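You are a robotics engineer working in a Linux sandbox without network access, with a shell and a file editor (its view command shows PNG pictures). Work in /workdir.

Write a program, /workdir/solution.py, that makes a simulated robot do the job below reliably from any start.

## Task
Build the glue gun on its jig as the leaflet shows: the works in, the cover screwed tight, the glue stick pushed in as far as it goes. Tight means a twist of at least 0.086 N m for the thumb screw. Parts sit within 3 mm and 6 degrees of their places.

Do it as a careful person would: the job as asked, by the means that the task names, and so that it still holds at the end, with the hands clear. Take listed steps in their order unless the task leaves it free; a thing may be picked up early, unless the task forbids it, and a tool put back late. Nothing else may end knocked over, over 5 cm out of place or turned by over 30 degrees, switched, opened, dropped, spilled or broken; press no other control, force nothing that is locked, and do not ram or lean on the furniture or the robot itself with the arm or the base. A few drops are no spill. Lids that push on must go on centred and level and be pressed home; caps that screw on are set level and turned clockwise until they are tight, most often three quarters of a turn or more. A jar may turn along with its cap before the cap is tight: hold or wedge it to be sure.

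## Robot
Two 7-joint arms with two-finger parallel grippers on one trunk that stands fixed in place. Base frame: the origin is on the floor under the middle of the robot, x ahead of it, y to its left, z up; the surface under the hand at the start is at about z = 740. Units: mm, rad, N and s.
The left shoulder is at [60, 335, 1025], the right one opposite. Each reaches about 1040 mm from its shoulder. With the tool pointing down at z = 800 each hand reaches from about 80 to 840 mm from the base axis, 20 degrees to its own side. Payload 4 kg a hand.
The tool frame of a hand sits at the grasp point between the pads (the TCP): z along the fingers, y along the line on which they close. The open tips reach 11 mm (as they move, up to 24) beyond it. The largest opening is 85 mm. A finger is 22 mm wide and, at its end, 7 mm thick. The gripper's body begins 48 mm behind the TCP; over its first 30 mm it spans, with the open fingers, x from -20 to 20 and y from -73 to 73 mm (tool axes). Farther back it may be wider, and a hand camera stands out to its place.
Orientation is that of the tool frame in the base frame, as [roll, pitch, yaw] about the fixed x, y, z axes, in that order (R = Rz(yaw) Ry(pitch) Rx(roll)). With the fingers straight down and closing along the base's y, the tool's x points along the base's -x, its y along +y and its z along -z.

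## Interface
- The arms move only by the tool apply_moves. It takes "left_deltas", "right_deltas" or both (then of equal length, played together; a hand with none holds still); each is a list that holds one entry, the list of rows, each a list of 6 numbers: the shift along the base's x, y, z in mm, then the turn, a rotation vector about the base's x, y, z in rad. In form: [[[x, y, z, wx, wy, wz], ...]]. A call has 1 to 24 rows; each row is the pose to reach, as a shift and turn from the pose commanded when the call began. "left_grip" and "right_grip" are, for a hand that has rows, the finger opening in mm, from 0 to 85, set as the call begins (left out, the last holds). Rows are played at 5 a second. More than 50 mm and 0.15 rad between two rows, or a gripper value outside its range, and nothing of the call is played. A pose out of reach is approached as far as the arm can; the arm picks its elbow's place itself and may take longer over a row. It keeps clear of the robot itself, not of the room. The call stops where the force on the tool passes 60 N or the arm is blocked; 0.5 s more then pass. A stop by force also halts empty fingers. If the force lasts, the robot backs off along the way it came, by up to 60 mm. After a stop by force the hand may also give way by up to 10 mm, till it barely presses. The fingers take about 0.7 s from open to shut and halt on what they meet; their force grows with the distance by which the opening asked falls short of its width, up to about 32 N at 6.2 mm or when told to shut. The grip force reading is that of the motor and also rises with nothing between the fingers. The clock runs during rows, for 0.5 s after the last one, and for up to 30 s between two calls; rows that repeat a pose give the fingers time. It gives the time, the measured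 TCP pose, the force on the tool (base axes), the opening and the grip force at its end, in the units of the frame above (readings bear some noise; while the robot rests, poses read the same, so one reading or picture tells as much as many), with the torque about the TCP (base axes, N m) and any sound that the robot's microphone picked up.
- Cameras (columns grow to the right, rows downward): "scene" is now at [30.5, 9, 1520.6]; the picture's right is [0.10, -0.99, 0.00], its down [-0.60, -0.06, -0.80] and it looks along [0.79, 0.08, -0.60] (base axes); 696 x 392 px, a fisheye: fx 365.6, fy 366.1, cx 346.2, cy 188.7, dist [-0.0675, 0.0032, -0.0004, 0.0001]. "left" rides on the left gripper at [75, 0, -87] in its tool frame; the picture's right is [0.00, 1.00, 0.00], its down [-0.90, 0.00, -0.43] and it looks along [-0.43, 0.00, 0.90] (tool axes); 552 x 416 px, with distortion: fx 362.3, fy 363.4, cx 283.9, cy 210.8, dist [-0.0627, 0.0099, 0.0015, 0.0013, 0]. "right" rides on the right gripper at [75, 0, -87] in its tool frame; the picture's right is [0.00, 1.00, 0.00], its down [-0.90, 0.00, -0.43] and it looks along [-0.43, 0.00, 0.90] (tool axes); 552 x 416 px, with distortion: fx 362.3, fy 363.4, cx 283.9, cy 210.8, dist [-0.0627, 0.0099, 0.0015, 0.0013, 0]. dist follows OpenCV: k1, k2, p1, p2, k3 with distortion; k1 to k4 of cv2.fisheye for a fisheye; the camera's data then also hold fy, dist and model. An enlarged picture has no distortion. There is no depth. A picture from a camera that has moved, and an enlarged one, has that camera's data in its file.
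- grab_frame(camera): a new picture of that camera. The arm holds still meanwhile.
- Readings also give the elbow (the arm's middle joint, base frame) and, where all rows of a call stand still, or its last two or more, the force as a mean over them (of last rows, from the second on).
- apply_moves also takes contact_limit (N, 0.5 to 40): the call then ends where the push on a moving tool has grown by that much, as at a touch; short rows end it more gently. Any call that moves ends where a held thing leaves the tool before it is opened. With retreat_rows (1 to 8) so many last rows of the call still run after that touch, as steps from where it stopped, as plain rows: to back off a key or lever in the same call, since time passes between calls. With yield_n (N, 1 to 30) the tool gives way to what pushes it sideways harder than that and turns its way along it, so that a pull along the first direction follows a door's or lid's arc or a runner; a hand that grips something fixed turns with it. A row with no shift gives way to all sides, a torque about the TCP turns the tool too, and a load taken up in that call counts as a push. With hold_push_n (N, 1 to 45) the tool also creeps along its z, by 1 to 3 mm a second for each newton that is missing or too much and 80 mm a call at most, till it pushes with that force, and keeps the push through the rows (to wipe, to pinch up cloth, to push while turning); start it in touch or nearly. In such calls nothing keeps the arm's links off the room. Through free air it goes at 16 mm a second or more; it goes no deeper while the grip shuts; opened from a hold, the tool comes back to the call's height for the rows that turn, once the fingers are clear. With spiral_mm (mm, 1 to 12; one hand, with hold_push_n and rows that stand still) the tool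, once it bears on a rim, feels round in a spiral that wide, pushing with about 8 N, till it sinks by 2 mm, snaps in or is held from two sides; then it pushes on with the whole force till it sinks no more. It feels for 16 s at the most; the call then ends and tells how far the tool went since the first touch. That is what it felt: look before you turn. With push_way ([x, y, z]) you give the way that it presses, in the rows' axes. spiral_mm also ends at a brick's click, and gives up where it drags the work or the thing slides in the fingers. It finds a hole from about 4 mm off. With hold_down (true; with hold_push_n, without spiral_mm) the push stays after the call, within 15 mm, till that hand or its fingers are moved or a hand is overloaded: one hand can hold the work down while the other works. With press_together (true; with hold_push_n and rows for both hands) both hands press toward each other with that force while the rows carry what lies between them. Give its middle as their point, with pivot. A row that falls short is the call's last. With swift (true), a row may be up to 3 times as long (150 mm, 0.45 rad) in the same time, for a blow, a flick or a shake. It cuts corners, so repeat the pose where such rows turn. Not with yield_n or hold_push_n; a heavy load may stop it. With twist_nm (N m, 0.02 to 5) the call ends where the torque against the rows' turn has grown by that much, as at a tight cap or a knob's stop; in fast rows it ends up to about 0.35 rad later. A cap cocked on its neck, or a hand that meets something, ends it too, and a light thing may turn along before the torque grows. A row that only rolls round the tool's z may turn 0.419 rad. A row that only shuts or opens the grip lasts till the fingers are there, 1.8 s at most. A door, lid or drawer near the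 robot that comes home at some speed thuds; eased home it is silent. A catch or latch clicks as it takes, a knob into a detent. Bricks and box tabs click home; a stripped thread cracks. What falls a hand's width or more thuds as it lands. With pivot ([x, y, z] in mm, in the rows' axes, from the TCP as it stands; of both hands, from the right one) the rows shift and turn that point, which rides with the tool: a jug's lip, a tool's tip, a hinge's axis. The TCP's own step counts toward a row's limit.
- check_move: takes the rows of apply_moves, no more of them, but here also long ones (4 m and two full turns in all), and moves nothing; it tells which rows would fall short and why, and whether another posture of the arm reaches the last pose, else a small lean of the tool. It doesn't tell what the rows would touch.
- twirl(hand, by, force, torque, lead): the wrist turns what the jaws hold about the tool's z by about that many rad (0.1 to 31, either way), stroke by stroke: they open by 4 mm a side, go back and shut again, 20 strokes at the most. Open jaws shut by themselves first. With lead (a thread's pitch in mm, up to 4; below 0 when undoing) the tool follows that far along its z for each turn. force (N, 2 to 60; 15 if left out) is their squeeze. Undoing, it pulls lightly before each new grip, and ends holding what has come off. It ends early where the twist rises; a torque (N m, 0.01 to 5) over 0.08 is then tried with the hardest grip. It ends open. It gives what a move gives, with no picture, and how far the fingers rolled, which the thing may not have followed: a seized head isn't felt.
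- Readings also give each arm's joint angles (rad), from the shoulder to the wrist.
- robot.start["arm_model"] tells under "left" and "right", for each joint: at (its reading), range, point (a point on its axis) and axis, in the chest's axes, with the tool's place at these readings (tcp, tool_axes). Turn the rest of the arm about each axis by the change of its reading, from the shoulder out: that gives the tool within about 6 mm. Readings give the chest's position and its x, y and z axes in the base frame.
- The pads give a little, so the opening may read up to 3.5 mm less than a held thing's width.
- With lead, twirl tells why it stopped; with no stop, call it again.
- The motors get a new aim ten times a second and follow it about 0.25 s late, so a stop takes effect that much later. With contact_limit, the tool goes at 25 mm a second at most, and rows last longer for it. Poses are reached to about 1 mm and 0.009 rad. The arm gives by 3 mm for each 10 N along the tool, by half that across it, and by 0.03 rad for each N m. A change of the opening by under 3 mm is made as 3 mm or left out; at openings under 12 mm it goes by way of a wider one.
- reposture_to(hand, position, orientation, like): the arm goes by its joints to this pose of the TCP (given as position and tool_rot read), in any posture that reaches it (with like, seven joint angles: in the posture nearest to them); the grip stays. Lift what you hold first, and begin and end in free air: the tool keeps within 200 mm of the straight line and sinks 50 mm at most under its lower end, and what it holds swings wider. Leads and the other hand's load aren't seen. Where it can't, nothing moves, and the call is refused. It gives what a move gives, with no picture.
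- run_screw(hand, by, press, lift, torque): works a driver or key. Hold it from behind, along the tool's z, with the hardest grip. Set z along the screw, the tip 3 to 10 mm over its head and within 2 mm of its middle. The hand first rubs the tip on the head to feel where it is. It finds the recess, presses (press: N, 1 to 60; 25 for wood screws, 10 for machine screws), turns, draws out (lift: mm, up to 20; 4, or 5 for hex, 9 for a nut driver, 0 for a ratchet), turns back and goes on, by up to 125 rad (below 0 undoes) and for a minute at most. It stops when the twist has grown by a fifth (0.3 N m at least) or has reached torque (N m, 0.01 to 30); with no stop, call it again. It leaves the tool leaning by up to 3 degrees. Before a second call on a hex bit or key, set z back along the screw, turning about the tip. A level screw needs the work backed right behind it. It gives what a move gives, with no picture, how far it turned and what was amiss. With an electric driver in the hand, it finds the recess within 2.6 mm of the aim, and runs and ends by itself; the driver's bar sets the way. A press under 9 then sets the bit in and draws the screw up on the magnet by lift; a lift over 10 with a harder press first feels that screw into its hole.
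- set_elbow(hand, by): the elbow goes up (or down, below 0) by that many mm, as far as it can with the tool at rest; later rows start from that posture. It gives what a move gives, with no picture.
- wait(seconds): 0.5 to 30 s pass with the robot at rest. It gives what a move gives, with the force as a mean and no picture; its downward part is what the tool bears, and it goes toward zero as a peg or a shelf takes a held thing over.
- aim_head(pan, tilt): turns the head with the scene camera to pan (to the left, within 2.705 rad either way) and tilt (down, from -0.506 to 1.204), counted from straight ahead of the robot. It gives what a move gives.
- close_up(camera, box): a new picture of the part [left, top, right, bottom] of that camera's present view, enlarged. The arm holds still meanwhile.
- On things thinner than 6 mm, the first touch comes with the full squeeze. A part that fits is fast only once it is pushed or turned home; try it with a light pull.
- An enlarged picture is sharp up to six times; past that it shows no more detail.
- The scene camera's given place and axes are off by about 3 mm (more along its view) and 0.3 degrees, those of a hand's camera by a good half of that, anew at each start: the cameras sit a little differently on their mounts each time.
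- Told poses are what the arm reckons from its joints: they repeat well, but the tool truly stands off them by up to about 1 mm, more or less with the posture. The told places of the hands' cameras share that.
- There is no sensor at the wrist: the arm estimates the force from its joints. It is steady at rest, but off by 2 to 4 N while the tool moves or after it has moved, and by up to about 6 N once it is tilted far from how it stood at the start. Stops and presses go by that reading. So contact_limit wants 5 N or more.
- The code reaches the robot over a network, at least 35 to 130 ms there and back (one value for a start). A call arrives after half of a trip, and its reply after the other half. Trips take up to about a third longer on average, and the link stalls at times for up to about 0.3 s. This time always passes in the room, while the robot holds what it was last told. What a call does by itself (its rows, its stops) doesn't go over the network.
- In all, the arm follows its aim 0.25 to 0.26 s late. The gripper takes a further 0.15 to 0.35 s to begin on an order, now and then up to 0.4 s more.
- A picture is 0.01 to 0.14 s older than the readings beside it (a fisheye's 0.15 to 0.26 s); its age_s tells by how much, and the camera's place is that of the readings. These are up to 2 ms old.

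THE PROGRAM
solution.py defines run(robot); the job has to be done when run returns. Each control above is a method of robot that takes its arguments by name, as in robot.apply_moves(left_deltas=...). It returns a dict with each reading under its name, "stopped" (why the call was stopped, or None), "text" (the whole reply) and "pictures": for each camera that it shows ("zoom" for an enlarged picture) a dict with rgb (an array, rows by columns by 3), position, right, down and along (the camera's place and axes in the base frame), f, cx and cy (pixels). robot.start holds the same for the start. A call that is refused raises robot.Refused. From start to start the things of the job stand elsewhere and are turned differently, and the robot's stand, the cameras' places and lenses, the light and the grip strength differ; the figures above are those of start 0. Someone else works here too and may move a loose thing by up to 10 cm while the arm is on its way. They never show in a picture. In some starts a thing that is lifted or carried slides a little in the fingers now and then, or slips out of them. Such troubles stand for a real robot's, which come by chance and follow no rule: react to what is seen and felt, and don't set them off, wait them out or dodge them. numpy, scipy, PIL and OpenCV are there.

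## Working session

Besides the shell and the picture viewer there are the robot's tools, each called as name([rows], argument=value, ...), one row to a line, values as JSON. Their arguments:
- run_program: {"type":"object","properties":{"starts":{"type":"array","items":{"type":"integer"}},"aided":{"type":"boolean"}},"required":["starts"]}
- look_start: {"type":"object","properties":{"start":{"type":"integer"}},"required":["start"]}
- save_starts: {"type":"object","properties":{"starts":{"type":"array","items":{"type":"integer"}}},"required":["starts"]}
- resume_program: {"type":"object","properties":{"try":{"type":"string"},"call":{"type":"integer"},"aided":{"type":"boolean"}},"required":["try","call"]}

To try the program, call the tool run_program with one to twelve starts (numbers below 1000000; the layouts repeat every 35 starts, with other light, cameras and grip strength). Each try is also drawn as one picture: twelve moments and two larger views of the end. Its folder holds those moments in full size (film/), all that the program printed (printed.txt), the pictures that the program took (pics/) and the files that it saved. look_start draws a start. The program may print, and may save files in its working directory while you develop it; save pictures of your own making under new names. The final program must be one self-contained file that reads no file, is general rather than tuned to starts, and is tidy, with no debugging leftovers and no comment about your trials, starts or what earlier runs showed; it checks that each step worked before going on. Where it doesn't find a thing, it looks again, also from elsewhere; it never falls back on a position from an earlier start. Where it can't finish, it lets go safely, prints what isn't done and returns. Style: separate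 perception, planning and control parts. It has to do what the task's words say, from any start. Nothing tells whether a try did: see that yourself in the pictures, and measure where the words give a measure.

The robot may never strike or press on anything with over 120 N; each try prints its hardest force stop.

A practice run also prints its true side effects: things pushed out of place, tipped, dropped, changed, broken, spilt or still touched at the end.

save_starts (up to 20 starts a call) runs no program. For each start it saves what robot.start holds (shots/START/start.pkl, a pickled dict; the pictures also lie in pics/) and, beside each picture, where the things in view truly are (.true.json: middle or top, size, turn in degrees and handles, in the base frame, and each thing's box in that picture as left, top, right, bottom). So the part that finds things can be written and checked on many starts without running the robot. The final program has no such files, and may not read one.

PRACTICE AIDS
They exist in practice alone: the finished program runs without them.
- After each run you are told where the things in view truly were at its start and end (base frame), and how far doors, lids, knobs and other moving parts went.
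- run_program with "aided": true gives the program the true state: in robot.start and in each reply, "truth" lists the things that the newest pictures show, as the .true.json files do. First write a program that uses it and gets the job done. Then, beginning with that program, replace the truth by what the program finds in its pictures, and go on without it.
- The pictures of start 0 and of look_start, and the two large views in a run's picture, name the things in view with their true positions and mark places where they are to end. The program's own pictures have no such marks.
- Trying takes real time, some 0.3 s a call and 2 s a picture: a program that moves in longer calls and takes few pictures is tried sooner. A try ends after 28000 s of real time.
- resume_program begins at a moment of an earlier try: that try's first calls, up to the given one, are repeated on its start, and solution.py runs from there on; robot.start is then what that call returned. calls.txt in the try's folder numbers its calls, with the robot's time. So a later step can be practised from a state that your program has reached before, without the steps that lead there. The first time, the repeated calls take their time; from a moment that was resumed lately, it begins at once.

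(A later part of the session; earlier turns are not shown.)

```bash
cd /workdir && cat src/30_vision.py src/35_match.py
```

```text
# ======================================================================================
# Perception: pictures, and fitting models to them
# ======================================================================================

LINEAR = ((np.arange(256) / 255) ** 2.2).astype(np.float32)
NEAR_REACHES = (2, 1.5, 1, 1, 0.6, 0.4, 0.3)
FAR_REACHES = (4, 3, *NEAR_REACHES)


def camera_pose(picture):
    u, _, v = np.linalg.svd(np.array([picture[k] for k in ("right", "down", "along")]).T)
    return pose(u @ v, picture["position"])


def light_of(rgb, gain):
    """The linear light in a picture; where red is clipped, it is guessed from the other two."""
    light = LINEAR[rgb] * np.float32(gain)
    red, green, blue = np.moveaxis(light, -1, 0)
    guess = green * np.clip(green / (blue + 1e-4), 1, 2.2) ** 0.6
    light[..., 0] = np.where(rgb[..., 0] > 250, np.maximum(red, guess), red)
    return light


class View:
    """An enlarged picture, the pose of its camera, and the things that stand in its way."""

    def __init__(self, picture, correction, gain):
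        self.pose = correction @ camera_pose(picture)
        self.focal, self.middle = picture["f"], np.array([picture["cx"], picture["cy"]])
        self.light = cv2.GaussianBlur(light_of(picture["rgb"], gain), (0, 0), 0.6)
        self.size = np.array(self.light.shape[1::-1])
        self.blockers = []

    @property
    def eye(self):
        return self.pose[:3, 3]

    def project(self, points):
        local = (points - self.eye) @ self.pose[:3, :3]
        return self.middle + self.focal * local[..., :2] / np.maximum(local[..., 2:], 1.0)

    def cast(self, place, height):
        """The point at a height that a place in the picture shows."""
        ray = self.pose[:3, :3] @ np.r_[(place - self.middle) / self.focal, 1]
        return self.eye + ray * (height - self.eye[2]) / min(ray[2], -1e-3)

    def pixel(self, point):
        """The size of a pixel at a point, in mm."""
        return np.linalg.norm(point - self.eye) / self.focal

    def off_centre(self, point):
        return abs(self.project(point) / self.size - 0.5).max()

    def frames(self, points):
        place = self.project(points)
        return ((place > 3) & (place < self.size - 4)).all(-1)

    def sees(self, points, others=()):
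        seen = self.frames(points)
        for shape, T, margin in (*self.blockers, *others):
            back = inverse(T)
            seen[seen] = ~shape.hides(apply(back, points[seen]), apply(back, self.eye), margin)
        return seen

    def sample(self, image, points):
        place = self.project(points).astype(np.float32)
        return cv2.remap(image, place[..., 0], place[..., 1], cv2.INTER_LINEAR,
                         borderMode=cv2.BORDER_REPLICATE)


class Trace:
    """The edge points of a shape that a view shows."""

    def __init__(self, view, shape, T, others=()):
        index, points, side, outline = shape.contour(apply(inverse(T), view.eye),
                                                     lambda p: view.frames(apply(T, p)))
        seen = view.sees(apply(T, points), others)
        edge = shape.edge[index[seen]]
        self.view, self.outline, self.owner = view, outline[seen], shape.owner[edge]
        self.points, self.side = apply(T, points[seen]), side[seen] @ T[:3, :3].T
        self.along, self.length = unit(shape.span[edge]) @ T[:3, :3].T, shape.lengths[edge]
        self.pixel = view.pixel(self.points.mean(0) if len(edge) else T[:3, 3])

    def edges(self, reach):
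        """Offset (mm, outward) and contrast of the likeliest edge within reach of each point."""
        reach = max(reach, 1.5 * self.pixel)
        step = max(self.pixel / 2, reach / 24)
        count = int(np.ceil(reach / step))
        offsets = step * np.arange(-count - 6, count + 7)
        line = self.points[:, None] + self.side[:, None] * offsets[:, None]
        profile = np.mean([self.view.sample(self.view.light, line + self.along[:, None] * 2 * k * step)
                           for k in range(-2, 3)], axis=0)
        slope = gaussian_filter1d(profile, 1.6, axis=1, order=1)
        level = gaussian_filter1d(profile, 4.0, axis=1) + 0.004
        sharp = np.linalg.norm(slope, axis=2)[:, 5:-5]
        contrast = 230 * np.linalg.norm(slope * level ** -0.55, axis=2)[:, 6:-6]
        before, here, after = sharp[:, :-2], sharp[:, 1:-1], sharp[:, 2:]
        offsets = offsets[6:-6]
        merit = np.sqrt(contrast) * np.exp(-(offsets / reach) ** 2) * ((here > before) & (here >= after))
        best = np.arange(len(merit)), merit.argmax(1)
        bend = np.minimum(before - 2 * here + after, -1e-9)[best]
        offset = offsets[best[1]] + np.clip((before - after)[best] / bend, -1, 1) * step / 2
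        return offset, np.where(merit[best] > 0, contrast[best], 0)


def fit(shapes, T, views, spread, reaches, others=(), slack=0.0, axes=np.eye(3)):
    """Refine the pose T, known to within spread, until the model's edges lie on the pictured ones.

    shapes is one shape, or one for each view. Each view may be off by slack on its own.
    spread holds three shifts and three turns, along and about the axes.
    """
    shapes = shapes if isinstance(shapes, list) else [shapes] * len(views)
    root = np.kron(np.eye(2), axes) / spread
    prior, start = root @ root.T, T
    own, play = [np.zeros(6) for _ in views], np.repeat([slack, slack / 300], 3) ** 2
    for reach in reaches:
        normal, pull, parts = prior.copy(), prior @ difference(start, T), []
        for shape, view, offset in zip(shapes, views, own):
            trace = Trace(view, shape, nudged(T, offset), others)
            A, b = np.zeros((6, 6)), np.zeros(6)
            if len(trace.points) > 5:
                error, contrast = trace.edges(reach)
                noise = 0.05 + 0.3 * trace.pixel
                weight = np.minimum(contrast / 15, 1) / (1 + (error / max(reach / 3, noise)) ** 2)
                weight *= np.where(trace.outline, 1, 0.4) * np.where(trace.side[:, 2] < -0.2, 0.5, 1)
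                J = np.c_[trace.side, np.cross(trace.points - T[:3, 3], trace.side)]
                weighted = J.T * weight / (8 * noise ** 2)
                H = weighted @ J
                loosen = np.linalg.inv(np.eye(6) + H * play)
                A, b = loosen @ H, loosen @ (weighted @ error + H @ offset)
            normal, pull = normal + A, pull + b
            parts.append((A, b))
        step = np.linalg.solve(normal, pull)
        own = [play * (b - A @ step) for A, b in parts]
        T = nudged(T, step)
    return T




TABLE_TONE = (0.20, 0.36, 0.27)
# The ranges of each colour's redness, yellowness and lightness (logarithms, white-balanced).
COLOURS = {"black": ((-0.3, 0.7), (-0.4, 1.0), (-7.0, -2.9)),
           "red": ((1.5, 6.0), (0.5, 4.0), (-5.0, 0.0)),
           "blue": ((-4.0, -1.1), (-3.5, -1.3), (-4.0, 0.0)),
           "green": ((-6.0, -1.3), (-0.7, 2.5), (-5.0, 0.0)),
           "yellow": ((0.1, 1.0), (1.65, 6.0), (-4.0, 0.0)),
           "brass": ((-0.1, 1.2), (2.2, 6.0), (-4.6, -1.0)),
           "white": ((-0.2, 0.35), (-0.3, 0.8), (-1.8, 1.0)),
           "grey": ((-0.25, 0.4), (-0.3, 0.9), (-3.6, -1.3)),
           "steel": ((-0.25, 0.4), (-0.3, 1.0), (-2.6, 1.0)),
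           "slate": ((-0.15, 0.1), (-0.3, 0.05), (-2.5, -1.8)),
           "wood": ((0.27, 0.75), (0.65, 1.45), (-2.2, -0.2)),
           "table": ((-0.9, -0.42), (-0.3, 0.3), (-3.6, -0.6))}
BACKDROP = ("table", "wood", "slate")


def white_balance(view, spot, extent):
    """The gain that gives its true colour to the bare table around a spot."""
    ticks = np.linspace(-1, 1, 15)
    points = spot + np.stack(np.meshgrid(ticks * extent[0], ticks * extent[1], 0), -1)[:, :, 0]
    return np.array(TABLE_TONE) / np.median(view.sample(view.light, points), axis=(0, 1))


def colour_maps(light):
    """How surely each pixel has each of the colours, from 0 to 1."""
    red, green, blue = np.moveaxis(np.log(light + 0.004), -1, 0)
    traits = red - green, (red + green) / 2 - blue, (red + green + blue) / 3
    fits = {name: np.exp(-sum(((trait - trait.clip(*limits)) / soft) ** 2
                              for trait, limits, soft in zip(traits, ranges, (0.15, 0.25, 0.35))))
            for name, ranges in COLOURS.items()}
    return {name: own / (1 + 2 * sum(fits[other] for other in BACKDROP if other != name))
            for name, own in fits.items()}


def edge_maps(light, directions):
    """How clearly an edge of each direction runs through each pixel."""
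    tone = cv2.GaussianBlur((light + 0.004) ** 0.35, (0, 0), 0.6)
    dx, dy = (cv2.Sobel(tone, cv2.CV_32F, i, 1 - i) / 8 for i in (1, 0))
    maps = []
    for angle in np.arange(directions) * np.pi / directions:
        c, s = np.float32([np.cos(angle), np.sin(angle)])
        edge = np.linalg.norm(c * dx + s * dy, axis=2) - np.linalg.norm(c * dy - s * dx, axis=2)
        edge = np.maximum(edge, 0)
        edge *= edge / (cv2.dilate(edge, np.ones((5, 5))) + 1e-6)
        maps.append(edge / (edge + 0.012))
    return maps


@lru_cache(maxsize=None)
def attitudes(kind, cell, leaning=False):
    """The ways in which a thing may lie, flat or leaning, that differ on a map of that cell size."""
    step, tips = np.clip(np.degrees(2.4 * cell / kind.shape.reach), 3, 15), kind.rests
    if leaning:
        step, rank = 16.0, np.arange(140)
        height, angle = 1 - (2 * rank + 1) / 140, rank * np.pi * (3 - np.sqrt(5))
        ups = np.c_[np.cos(angle), np.sin(angle)] * np.sqrt(1 - height ** 2)[:, None]
        tips = [tipped(np.r_[up, z], Z) for up, z in zip(ups, height)]
    kept, alike = [], np.zeros((0, 16))
    for tip, yaw in itertools.product(tips, np.arange(0, 360, step)):
        T = turn(Z, yaw) @ tip
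        if not (alike @ T.ravel() > 2 + 2 * np.cos(np.radians(0.75 * step))).any():
            kept.append(T)
            alike = np.vstack([alike, (T @ kind.symmetries).reshape(-1, 16)])
    return kept


class Cues:
    """Coarse maps of a view's edges and colours, less the colours that known things explain."""

    DIRECTIONS, BORDER = 8, 40

    def __init__(self, view, spot, cell, known=()):
        self.view, self.cell = view, max(cell, view.pixel(spot))
        size = np.round(view.size * view.pixel(spot) / self.cell).astype(int)
        self.scale = size / view.size
        light = cv2.resize(view.light, tuple(size), interpolation=cv2.INTER_AREA)
        colours, free = colour_maps(light), np.ones(size[::-1], np.float32)
        for shape, T in known:
            patches = [(s.colour, s.corners, s.radius) for s in shape.solids]
            for colour, corners, radius in patches + [("black", m.outline, 0) for m in shape.marks]:
                hull = cv2.convexHull(np.round(self.place(apply(T, corners))).astype(np.int32))
                inside = cv2.fillConvexPoly(np.zeros_like(free), hull, 1)
                cv2.polylines(inside, [hull], True, 1, 1 + int(2 * (radius + 1) / self.cell))
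                if colour not in BACKDROP:
                    free *= 1 - inside * np.minimum(4 * colours[colour], 1)
        self.colours = {name: colour * free for name, colour in colours.items()}
        self.maps = np.pad(edge_maps(light, self.DIRECTIONS) + list(self.colours.values()),
                           ((0, 0), (self.BORDER,) * 2, (self.BORDER,) * 2))

    def place(self, points):
        return (self.view.project(points) + 0.5) * self.scale - 0.5

    def layer(self, colour):
        return self.DIRECTIONS + list(COLOURS).index(colour)

    def spots(self, kind, floor):
        """Points where the colours suit a thing, the best first."""
        shape, response = kind.shape, 0.0
        sigma = shape.reach / 2.5 / self.cell
        for colour, area in shape.areas.items():
            near, far = (gaussian_filter(self.colours[colour], sigma * k, truncate=3)
                         for k in (1, 2.5))
            expected = min(area / (2 * np.pi * (sigma * self.cell) ** 2), 1) / 3
            response += np.clip((near - far) / expected, -1, 1) + 0.1 * near
        y, x = np.nonzero((response == maximum_filter(response, int(2 * sigma) | 1)) & (response > 0.2))
        height = floor + min(shape.centre[2] - shape.bottom(np.eye(4)), 12)
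        return [(response[j, i], self.view.cast((np.array([i, j]) + 0.5) / self.scale - 0.5, height))
                for i, j in zip(x, y)]

    def moves(self, point, shifts):
        """By how many cells the shifts move a point."""
        moves = np.round(self.place(point + shifts) - self.place(point))
        return moves.clip(-self.BORDER, self.BORDER).astype(int)

    def votes(self, shape, T, others=(), low=(0, 0), size=(1, 1)):
        """How well the shape at T matches, for a window of moves that begins at low."""
        trace = Trace(self.view, shape, T, others)
        places = self.place(trace.points)
        dx, dy = (self.place(trace.points + trace.along) - places).T
        lengths, rim = np.hypot(dx, dy) * trace.length * self.cell, trace.outline
        slopes = np.round(np.arctan2(dx, -dy) / np.pi * self.DIRECTIONS).astype(int) % self.DIRECTIONS
        tints = np.array([self.layer(s.colour) for s in shape.solids])[trace.owner[rim]]
        aside = (self.place(trace.points + trace.side * 1.5 * self.cell) - places)[rim]
        places = np.vstack([places, places[rim] - aside, places[rim] + aside])
        edges = np.where(rim, 1, 0.5) * lengths
        weights = np.r_[edges, 0.6 * lengths[rim], -0.3 * lengths[rim]].astype(np.float32)
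        windows = sliding_window_view(self.maps, tuple(size[::-1]), axis=(1, 2))
        corners = np.round(places).astype(int) + low + self.BORDER
        x, y = np.clip(corners, 0, np.array(windows.shape[2:0:-1]) - 1).T
        total = np.tensordot(weights, windows[np.r_[slopes, tints, tints], y, x], 1)
        return total - 0.3 * edges.sum() - 0.15 * lengths[rim].sum()


def match(kind, cues, spot, span, floors, turned, others=()):
    """Scored poses of a thing within span of a spot, its lowest point at one of the floors."""
    shape, cell, floor = kind.shape, cues[0].cell, np.mean(floors)
    ticks = np.arange(-span, span + cell / 2, cell)
    shifts = np.stack(np.meshgrid(ticks, ticks, np.subtract(floors, floor)), -1).reshape(-1, 3)
    windows = []
    for moves in (c.moves(spot, shifts) for c in cues):
        low, size = moves.min(0), np.ptp(moves, axis=0) + 1
        windows.append((low, size, (moves - low) @ (1, size[0])))
    found, best = [], []
    for T in turned:
        T = kind.resting(moved(T, spot - apply(T, shape.centre)), floor)
        votes = sum(c.votes(shape, T, others, low, size).take(index)
                    for c, (low, size, index) in zip(cues, windows))
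        found.append((votes.max(), moved(T, shifts[votes.argmax()])))
    for score, T in sorted(found, key=lambda item: -item[0]):
        if len(best) < 4 and all(gap(kind.nearest(T, other), other)[1] > 25 for _, other in best):
            best.append((score, T))
    return best


def refine(kind, T, views, span, degrees, rise, others=()):
    """Measure a thing that has shifted by up to span, and turned a little, from the pose T."""
    shape, centre = kind.shape, apply(T, kind.shape.centre)
    cell = np.clip(shape.reach / 90, 0.8, 1.5)
    count = int(np.radians(degrees) * shape.reach / (2 * cell) + 0.5)
    turned = [turn(Z, degrees * i / max(count, 1)) @ T for i in range(-count, count + 1)]
    cues = [Cues(view, centre, cell) for view in views]
    T = match(kind, cues, centre, span, [shape.bottom(T)], turned, others)[0][1]
    spread = (2, 2, rise, 1e-3, 1e-3, 3 / shape.reach)
    return fit(shape, T, views, spread, (3, *NEAR_REACHES), others, 0.3 * (len(views) - 1))


def evidence(shape, T, views, others=()):
    """The share of a shape's edges that the views show, and the length (mm) by which they win."""
    shown = length = 0.0
    for view in views:
        trace = Trace(view, shape, T, others)
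        if len(trace.points) > 5:
            slack = 0.25 + 0.6 * trace.pixel
            error, contrast = trace.edges(2 * slack)
            weights = np.where(trace.outline, 1, 0.5) * trace.length
            shown += weights @ (contrast / (contrast + 4) * np.exp(-(error / slack) ** 2 / 2))
            length += weights.sum()
    return shown / max(length, 1.0), shown - 0.3 * length


def mount_error(widths, views):
    """How a hand camera sits off its told place, from views of the pads in the tool's frame."""
    shapes, results = [pad_shape(width) for width in widths], []
    for guess in itertools.product((-2.5, 2.5), (-4, 0, 4), (-2.5, 2.5)):
        T = fit(shapes, shift(*guess), views, [3] * 3 + [0.002] * 3, (4, 3, 2, 2, 1.5, 1, 1, 0.5))
        results.append((sum(evidence(s, T, [view])[0] for s, view in zip(shapes, views)), T))
    share, T = max(results, key=lambda result: result[0])
    T = fit(shapes, shift(*T[:3, 3]), views, [3] * 3 + [0.002] * 3, (1, 0.5, 0.5, 0.3, 0.3))
    return inverse(T), share / len(views)
```

```bash
cd /workdir && cat src/40_survey.py
```

```text
# ======================================================================================
# Perception: where the things are
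# ======================================================================================


class Thing:
    """One of the things of the job, and the pose in which it was last seen."""

    def __init__(self, name, kind):
        self.name, self.kind, self.shape = name, kind, kind.shape
        self.pose, self.sure, self.placed = None, False, False
        self.misses = []

    @property
    def centre(self):
        return apply(self.pose, self.shape.centre)

    def overlaps(self, shape, T):
        """Whether a good part of the shape at T lies inside this thing."""
        core = apply(inverse(self.pose) @ T, 0.6 * shape.points[::5] + 0.4 * shape.solids[0].centre)
        return (np.min([s.distance(core) for s in self.shape.solids], axis=0) < 1).mean() > 0.25


class World:
    def __init__(self):
        self.things = {name: Thing(name, KINDS[name]) for name in KINDS if name != "screw"}
        self.screws = [Thing(f"screw {i + 1}", KINDS["screw"]) for i in range(len(BOSSES))]
        self.things.update({screw.name: screw for screw in self.screws})
        self.clutter = []

    def __getitem__(self, name):
        return self.things[name]

    @property
    def uppermost(self):
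        """The half of the gun that can be seen from above."""
        return self["cover" if self["cover"].placed else "housing"]

    def known(self, *left_out):
        return [t for t in self.things.values() if t.pose is not None and t not in left_out]

    def bodies(self, *left_out):
        return [(t.shape, t.pose) for t in self.known(*left_out)] + self.clutter

    def near(self, point, radius, *left_out):
        return [t for t in self.known(*left_out)
                if np.linalg.norm(apply(t.pose, t.shape.points) - point, axis=1).min() < radius]

    def move(self, thing, T):
        """Note a new pose of a thing; the housing and what is fitted to it move as one."""
        change = T @ np.linalg.inv(thing.pose)
        together = [t for t in self.known() if t.placed]
        for t in together if thing.placed else [thing]:
            t.pose = change @ t.pose

    def blockers(self, thing, point):
        """What may hide a thing that lies at the point; whatever it stands on is sunk a little."""
        return [(t.shape, moved(t.pose, -0.8 * Z * (t.name in FIXTURES)), 0.0)
                for t in self.near(point, thing.shape.reach + 25, thing)]


class Relief:
    """How high things reach above each spot of the table, with a margin around them."""

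    CORNER, CELL, CELLS = np.array([200, -650]), 0.5, (1400, 2600)

    def __init__(self, bodies, margin):
        solids = [(apply(T, s.corners), s.radius + margin) for shape, T in bodies for s in shape.solids
                  if shape is not KINDS["leaflet"].shape]
        ring = circle((0, 0, 0), Z, 2, 12)[:, :2]
        self.heights = np.full(self.CELLS[::-1], TABLE + margin, np.float32)
        for corners, radius in sorted(solids, key=lambda solid: solid[0][:, 2].max() + solid[1]):
            grown = (corners[:, None, :2] + ring * radius).reshape(-1, 2)
            hull = cv2.convexHull(np.round((grown - self.CORNER) / self.CELL).astype(np.int32))
            cv2.fillConvexPoly(self.heights, hull, corners[:, 2].max() + radius)

    @classmethod
    def cells(cls, points):
        x, y = (np.clip((points[..., i] - cls.CORNER[i]) / cls.CELL + 0.5, 0, cls.CELLS[i] - 1)
                .astype(np.int32) for i in (0, 1))
        return y * cls.CELLS[0] + x

    def under(self, points):
        return self.heights.take(self.cells(points))

    def settled(self, kind, T, eye):
        """The pose at which a thing that looks like T from the eye lies on something."""
        ray = apply(T, kind.shape.centre) - eye
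        for floor in (COVER_TOP + JIG_TOP, *FLOORS):
            T = moved(T, ray * (floor - kind.shape.base(T)) / ray[2])
            if (self.under(apply(T, kind.shape.points)) > floor - 2).mean() > 0.12:
                break
        return T


def in_reach(point):
    return 280 < point[0] < 900 and abs(point[1]) < 620


def find_large(thing, floor, rivals, world, wide, look, spots=None):
    """Find a large thing in the wide picture, apart from its rivals, and measure it enlarged."""
    kind, span = thing.kind, 160 if spots else 40
    spots = spots or [spot for _, spot in wide.spots(kind, floor) if in_reach(spot)]
    found = [(score, T) for spot in spots
             for score, T in match(kind, [wide], spot, span, [floor], attitudes(kind, wide.cell))
             if all(np.linalg.norm(apply(T, kind.shape.centre) - t.centre) > 90 for t in rivals)]
    thing.pose, least = None, 0.0
    for score, T in sorted(found, key=lambda item: -item[0])[:2]:
        if score > 0.6 * max(item[0] for item in found):
            centre = apply(T, kind.shape.centre)
            view, others = look(centre, 1.15 * kind.shape.reach), world.blockers(thing, centre)
            T = refine(kind, T, [view], 12, 3, 4, others)
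            length = evidence(kind.shape, T, [view], others)[1]
            if length > least:
                ray = centre - view.eye
                thing.pose, least = moved(T, ray * (floor - kind.shape.bottom(T)) / ray[2]), length


def find_fixtures(world, wide, look):
    """Find the housing on its jig, the cover, the boards and the leaflet."""
    cues = Cues(wide, wide.cast(wide.middle, TABLE), 4.0)
    for name, floor, rival in (("housing", JIG_TOP, "cover"), ("cover", BOARD_TOP, "housing"),
                               ("right board", TABLE, "left board"),
                               ("left board", TABLE, "right board")):
        if world[name].pose is None:
            rivals = [t for t in world.known() if t.name == rival]
            find_large(world[name], floor, rivals, world, cues, look)
    gun = world["jig"].pose = world["housing"].pose
    if gun is not None and world["leaflet"].pose is None:
        find_large(world["leaflet"], TABLE, [], world, cues, look, [gun[:3, 3] + (200, 0, 100)])


def find_clutter(world, wide):
    """Mounds that stand for the large things on the table that are no part of the job."""
    cell, mounds = 5.0, []
    points = np.stack(np.meshgrid(np.arange(330, 950, cell), np.arange(-700, 700, cell), TABLE), -1)[:, :, 0]
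    covered = colour_maps(wide.sample(wide.light, points))["table"] < 0.3
    known = [(t.shape, t.pose, 8.0) for t in world.known()]
    covered &= wide.sees(points.reshape(-1, 3), known).reshape(covered.shape)
    depth = cell * cv2.distanceTransform(covered.astype(np.uint8), cv2.DIST_L2, 5)
    for least, rim, height in ((35, 35, 50), (45, 20, 125)):
        count, labels = cv2.connectedComponents((depth > least).astype(np.uint8))
        for k in range(1, count):
            grown = (points[labels == k][:, None] + circle((0, 0, 0), Z, 2 * rim, 8)).reshape(-1, 3)[:, :2]
            mound = prism(grown[ConvexHull(grown).vertices], TABLE, TABLE + height, "table")
            mounds.append((Shape([mound], (), 1000), np.eye(4)))
    return mounds


def find_parts(world, parts, views):
    """Find the parts anywhere in the views, by their colours and then by their edges."""
    kinds, others = {part.kind for part in parts}, world.known(*parts)
    bodies, found = world.bodies(*parts), []
    relief = Relief(bodies, 0.0)
    hiding = [(t.shape, t.pose, -1.0) for t in others if t.name in ("leaflet", "cover", "housing")]
    cues = [Cues(view, view.cast(view.size / 2, BOARD_TOP), 1.2, bodies) for view in views]
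    for kind in kinds:
        wanted = [part for part in parts if part.kind is kind]
        misses = [miss for part in wanted for miss in part.misses]
        spots = [(response, spot, c) for c in cues for response, spot in c.spots(kind, BOARD_TOP)
                 if in_reach(spot) and relief.under(spot) < CRUISE - 25 and c.view is min(views, key=lambda v: v.off_centre(spot))]
        for _, spot, c in sorted(spots, key=lambda item: -item[0])[:4 + 3 * len(wanted)]:
            span = 8 + 0.5 * kind.shape.reach
            for _, T in match(kind, [c], spot, span, [BOARD_TOP], attitudes(kind, c.cell))[:2]:
                T = relief.settled(kind, T, c.view.eye)
                T = fit(kind.shape, T, [c.view], (2, 2, 0.01, 1e-4, 1e-4, 0.1), (2, 1.5, 1, 1))
                if all(np.linalg.norm(apply(T, kind.shape.centre) - miss) > 12 for miss in misses):
                    found.append((c.votes(kind.shape, T, hiding).item(), kind, T))
    missing = list(parts)
    for score, kind, T in sorted(found, key=lambda item: -item[0]):
        part = next((part for part in missing if part.kind is kind), None)
        taken = any(p.overlaps(kind.shape, T) for p in others if p.name not in FIXTURES)
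        if part and score > 0.5 * kind.shape.reach and not taken:
            part.pose, part.sure, part.score = T, False, score
            missing.remove(part)
            others.append(part)
    find_parts.found = found
    return missing


def colour_share(shape, T, cues, others):
    """The share of a shape's outline that has its colour on the inside."""
    shares = []
    for c in cues:
        trace = Trace(c.view, shape, T, others)
        inside = np.round(c.place(trace.points - 1.5 * trace.side)).astype(int) + c.BORDER
        tints = np.array([c.layer(s.colour) for s in shape.solids])[trace.owner]
        shares.extend(c.maps[tints, inside[:, 1], inside[:, 0]][trace.outline])
    return np.mean(shares) if shares else 0.0


def flattened(kind, T):
    """The pose near T in which a part could rest on a flat top."""
    ups = np.array([(T @ S)[:3, :3] @ rest[2, :3] for S in kind.symmetries for rest in kind.rests])
    centre = apply(T, kind.shape.centre)
    return shift(*centre) @ tipped(ups[ups[:, 2].argmax()], Z) @ shift(*-centre) @ T


def measure_part(world, part, views):
    """The pose of a part that lies near its last one, however it is turned; None if it is gone.

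    Of the poses that explain the pictures about equally well, a flat one and the one in which
    the part was left are preferred.
    """
    kind, shape, spot = part.kind, part.shape, part.centre
    around, others = world.near(spot, 70, part), world.blockers(part, spot)
    known = [(t.shape, t.pose) for t in around if t.placed or t.name in FIXTURES]
    span, bottom, results = 13 + shape.reach / 5, shape.bottom(part.pose), []

    def consider(T, flat):
        spread = (3, 3, 3, *[1e-3 if flat else 0.15] * 2, 0.15)
        T = fit(shape, T, views, spread, FAR_REACHES if shape.reach > 25 else NEAR_REACHES, others, 0.4)
        share, length = evidence(shape, T, views, others)
        distance, angle = gap(kind.nearest(T, part.pose), part.pose)
        expected = part.sure and distance < 4 and angle < 25
        results.append(((length + 10) * (1 + 0.12 * flat) * (1 + 0.2 * expected), share, expected, T))

    for leaning in (False, True):
        cell = np.clip(shape.reach / 24, 0.8, 1.6) * (1.5 if leaning else 1)
        cues = [Cues(view, spot, cell, known) for view in views]
        floors = np.arange(max(TABLE - 3, bottom - 0.8 * span), bottom + 0.8 * span, cell)
        found = match(kind, cues, spot, span, floors, attitudes(kind, cell, leaning),
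                      () if leaning else others)
        for T in [T for _, T in found] + [flattened(kind, part.pose)] * (not leaning):
            consider(T, not leaning)
        for *_, T in sorted(results, key=lambda result: -result[0])[:2]:
            consider(T, False)
        _, share, expected, T = max(results, key=lambda result: result[0])
        if share > 0.6 or shape.reach > 60:
            break
        spot, span, bottom = apply(found[0][1], shape.centre), 9, shape.bottom(found[0][1])
    colour = colour_share(shape, T, cues, others) + 0.2 * expected
    part.quality = share, colour, leaning
    taken = any(t.overlaps(shape, T) for t in around if t.name not in (*FIXTURES, "cover"))
    there = share > 0.3 and colour > 0.25 and share + colour > 0.85
    return kind.rolled(T) if there and (expected or not taken) else None


def lying_flat(world, part):
    """The part's pose set flat on the floor under it, if that is how it lies."""
    T = flattened(part.kind, part.pose)
    under = Relief(world.bodies(part), 0.0).under(apply(T, part.shape.points))
    drop = min([floor - part.shape.base(T) for floor in FLOORS if (abs(under - floor) < 1).any()],
               key=abs, default=np.inf)
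    level = gap(T, part.pose)[1] < max(1.0, 40 / part.shape.reach)
    return moved(T, drop * Z) if level and abs(drop) < 2.6 else None


def remeasure_around(world, part, views):
    """Correct the poses of the loose things near a part from views of it."""
    for thing in world.near(part.centre, part.shape.reach + 30, part):
        if not thing.placed and thing.name not in ("jig", "housing", "leaflet"):
            others = world.blockers(thing, part.centre)
            T = fit(thing.shape, thing.pose, views, (2, 2, 0.5, 0.002, 0.002, 2 / thing.shape.reach),
                    FAR_REACHES, others, 0.4)
            share, length = evidence(thing.shape, T, views, others)
            if share > 0.45 and length > max(15, evidence(thing.shape, thing.pose, views, others)[1]):
                thing.pose = T


def measure_held(part, hand, view, doubt):
    """The pose of a part that the hand holds; it may have turned or slid between the pads."""
    shape, pads = part.shape, apply(hand, (0, 0, tip_depth(0) - 6))
    lever = max(shape.reach / 20, 1)

    def best(starts, spread):
        poses = [fit(shape, T, [view], spread, NEAR_REACHES, axes=hand[:3, :3]) for T in starts]
        return max([(*evidence(shape, T, [view]), T) for T in poses], key=lambda result: result[1])

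    swivels = (0, 4, -4, 8, -8) if part.name == "trigger" else (0,)
    firm = best([part.pose @ turn(Z, angle) for angle in swivels],
                (0.8, 0.8, 0.4, 0.02 / lever, 0.03 / lever, 0.03))
    starts, poor = [firm[2]], firm[0] < (0.7 if doubt else 0.52)
    upright = unit(np.cross(hand[:3, 1], pads - view.eye))
    for distance, angle in itertools.product(range(-9, 10, 3), (-18, 0, 18)) if poor else ():
        swung = shift(*pads) @ turn(hand[:3, 1], angle / lever) @ shift(*-pads) @ firm[2]
        starts.append(moved(swung, distance * upright))
    slid = best(starts, (3, 0.8, 3, 0.02 / lever, 0.15 / lever, 0.03))
    part.quality = firm[:2], slid[:2]
    return slid[2] if slid[0] > max(0.45, firm[0] + 0.1) and slid[1] > 1.2 * firm[1] + 4 else firm[2]


def remeasure_anchor(world, anchor, point, views):
    """Correct the pose of a flat thing of known height from views of the place at a point.

    The views are then corrected in turn; returns by how much they were raised.
    """
    shape, height = anchor.shape, anchor.pose[2, 3]
    others = [(t.shape, t.pose, 0.5) for t in world.near(point, 110, anchor)
              if t.shape.bottom(t.pose) > shape.bottom(anchor.pose) + 1 and t.name != "leaflet"]
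    T = fit(shape, anchor.pose, views, (1, 1, 1, 0.001, 0.001, 0.01), NEAR_REACHES, others,
            0.4 * (len(views) - 1))
    if evidence(shape, T, views, others)[0] < 0.6:
        found = refine(anchor.kind, anchor.pose, views, 4, 1, 1, others)
        T = max(T, found, key=lambda P: evidence(shape, P, views, others)[1])
    anchor.quality = evidence(shape, T, views, others)
    if anchor.quality[0] < 0.3:
        return 0.0
    world.move(anchor, moved(levelled(T), Z * (height - T[2, 3])))
    for view in views:
        seen = fit(shape, T, [view], (0.4, 0.4, 0.2, 1e-4, 1e-4, 0.002), (0.6, 0.4, 0.3), others)
        view.pose = anchor.pose @ inverse(seen) @ view.pose
    return height - T[2, 3]


def knurl_phase(view, top):
    """How the 18 lobes of a screw's head stand, as a complex number; top is its upper middle."""
    angle = np.linspace(0, 2 * np.pi, 360, endpoint=False)
    ring = np.c_[np.cos(angle), np.sin(angle), 0 * angle]
    points = np.array([top + radius * ring - depth * Z
                       for radius, depth in ((7.2, 0), (7.6, 0.4), (7.9, 1), (7.9, 3), (7.9, 5))])
    tone = np.log(view.sample(view.light, points) + 0.01)
    tone -= gaussian_filter1d(tone, 12, axis=1, mode="wrap")
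    return np.einsum("rac,a->rc", tone, np.exp(18j * angle)).ravel() / len(angle)


def alike(first, second):
    """1 if the lobes stand the same in two pictures, -1 if they have turned by half a lobe."""
    return np.vdot(first, second).real / (np.linalg.norm(first) * np.linalg.norm(second) + 1e-12)
```

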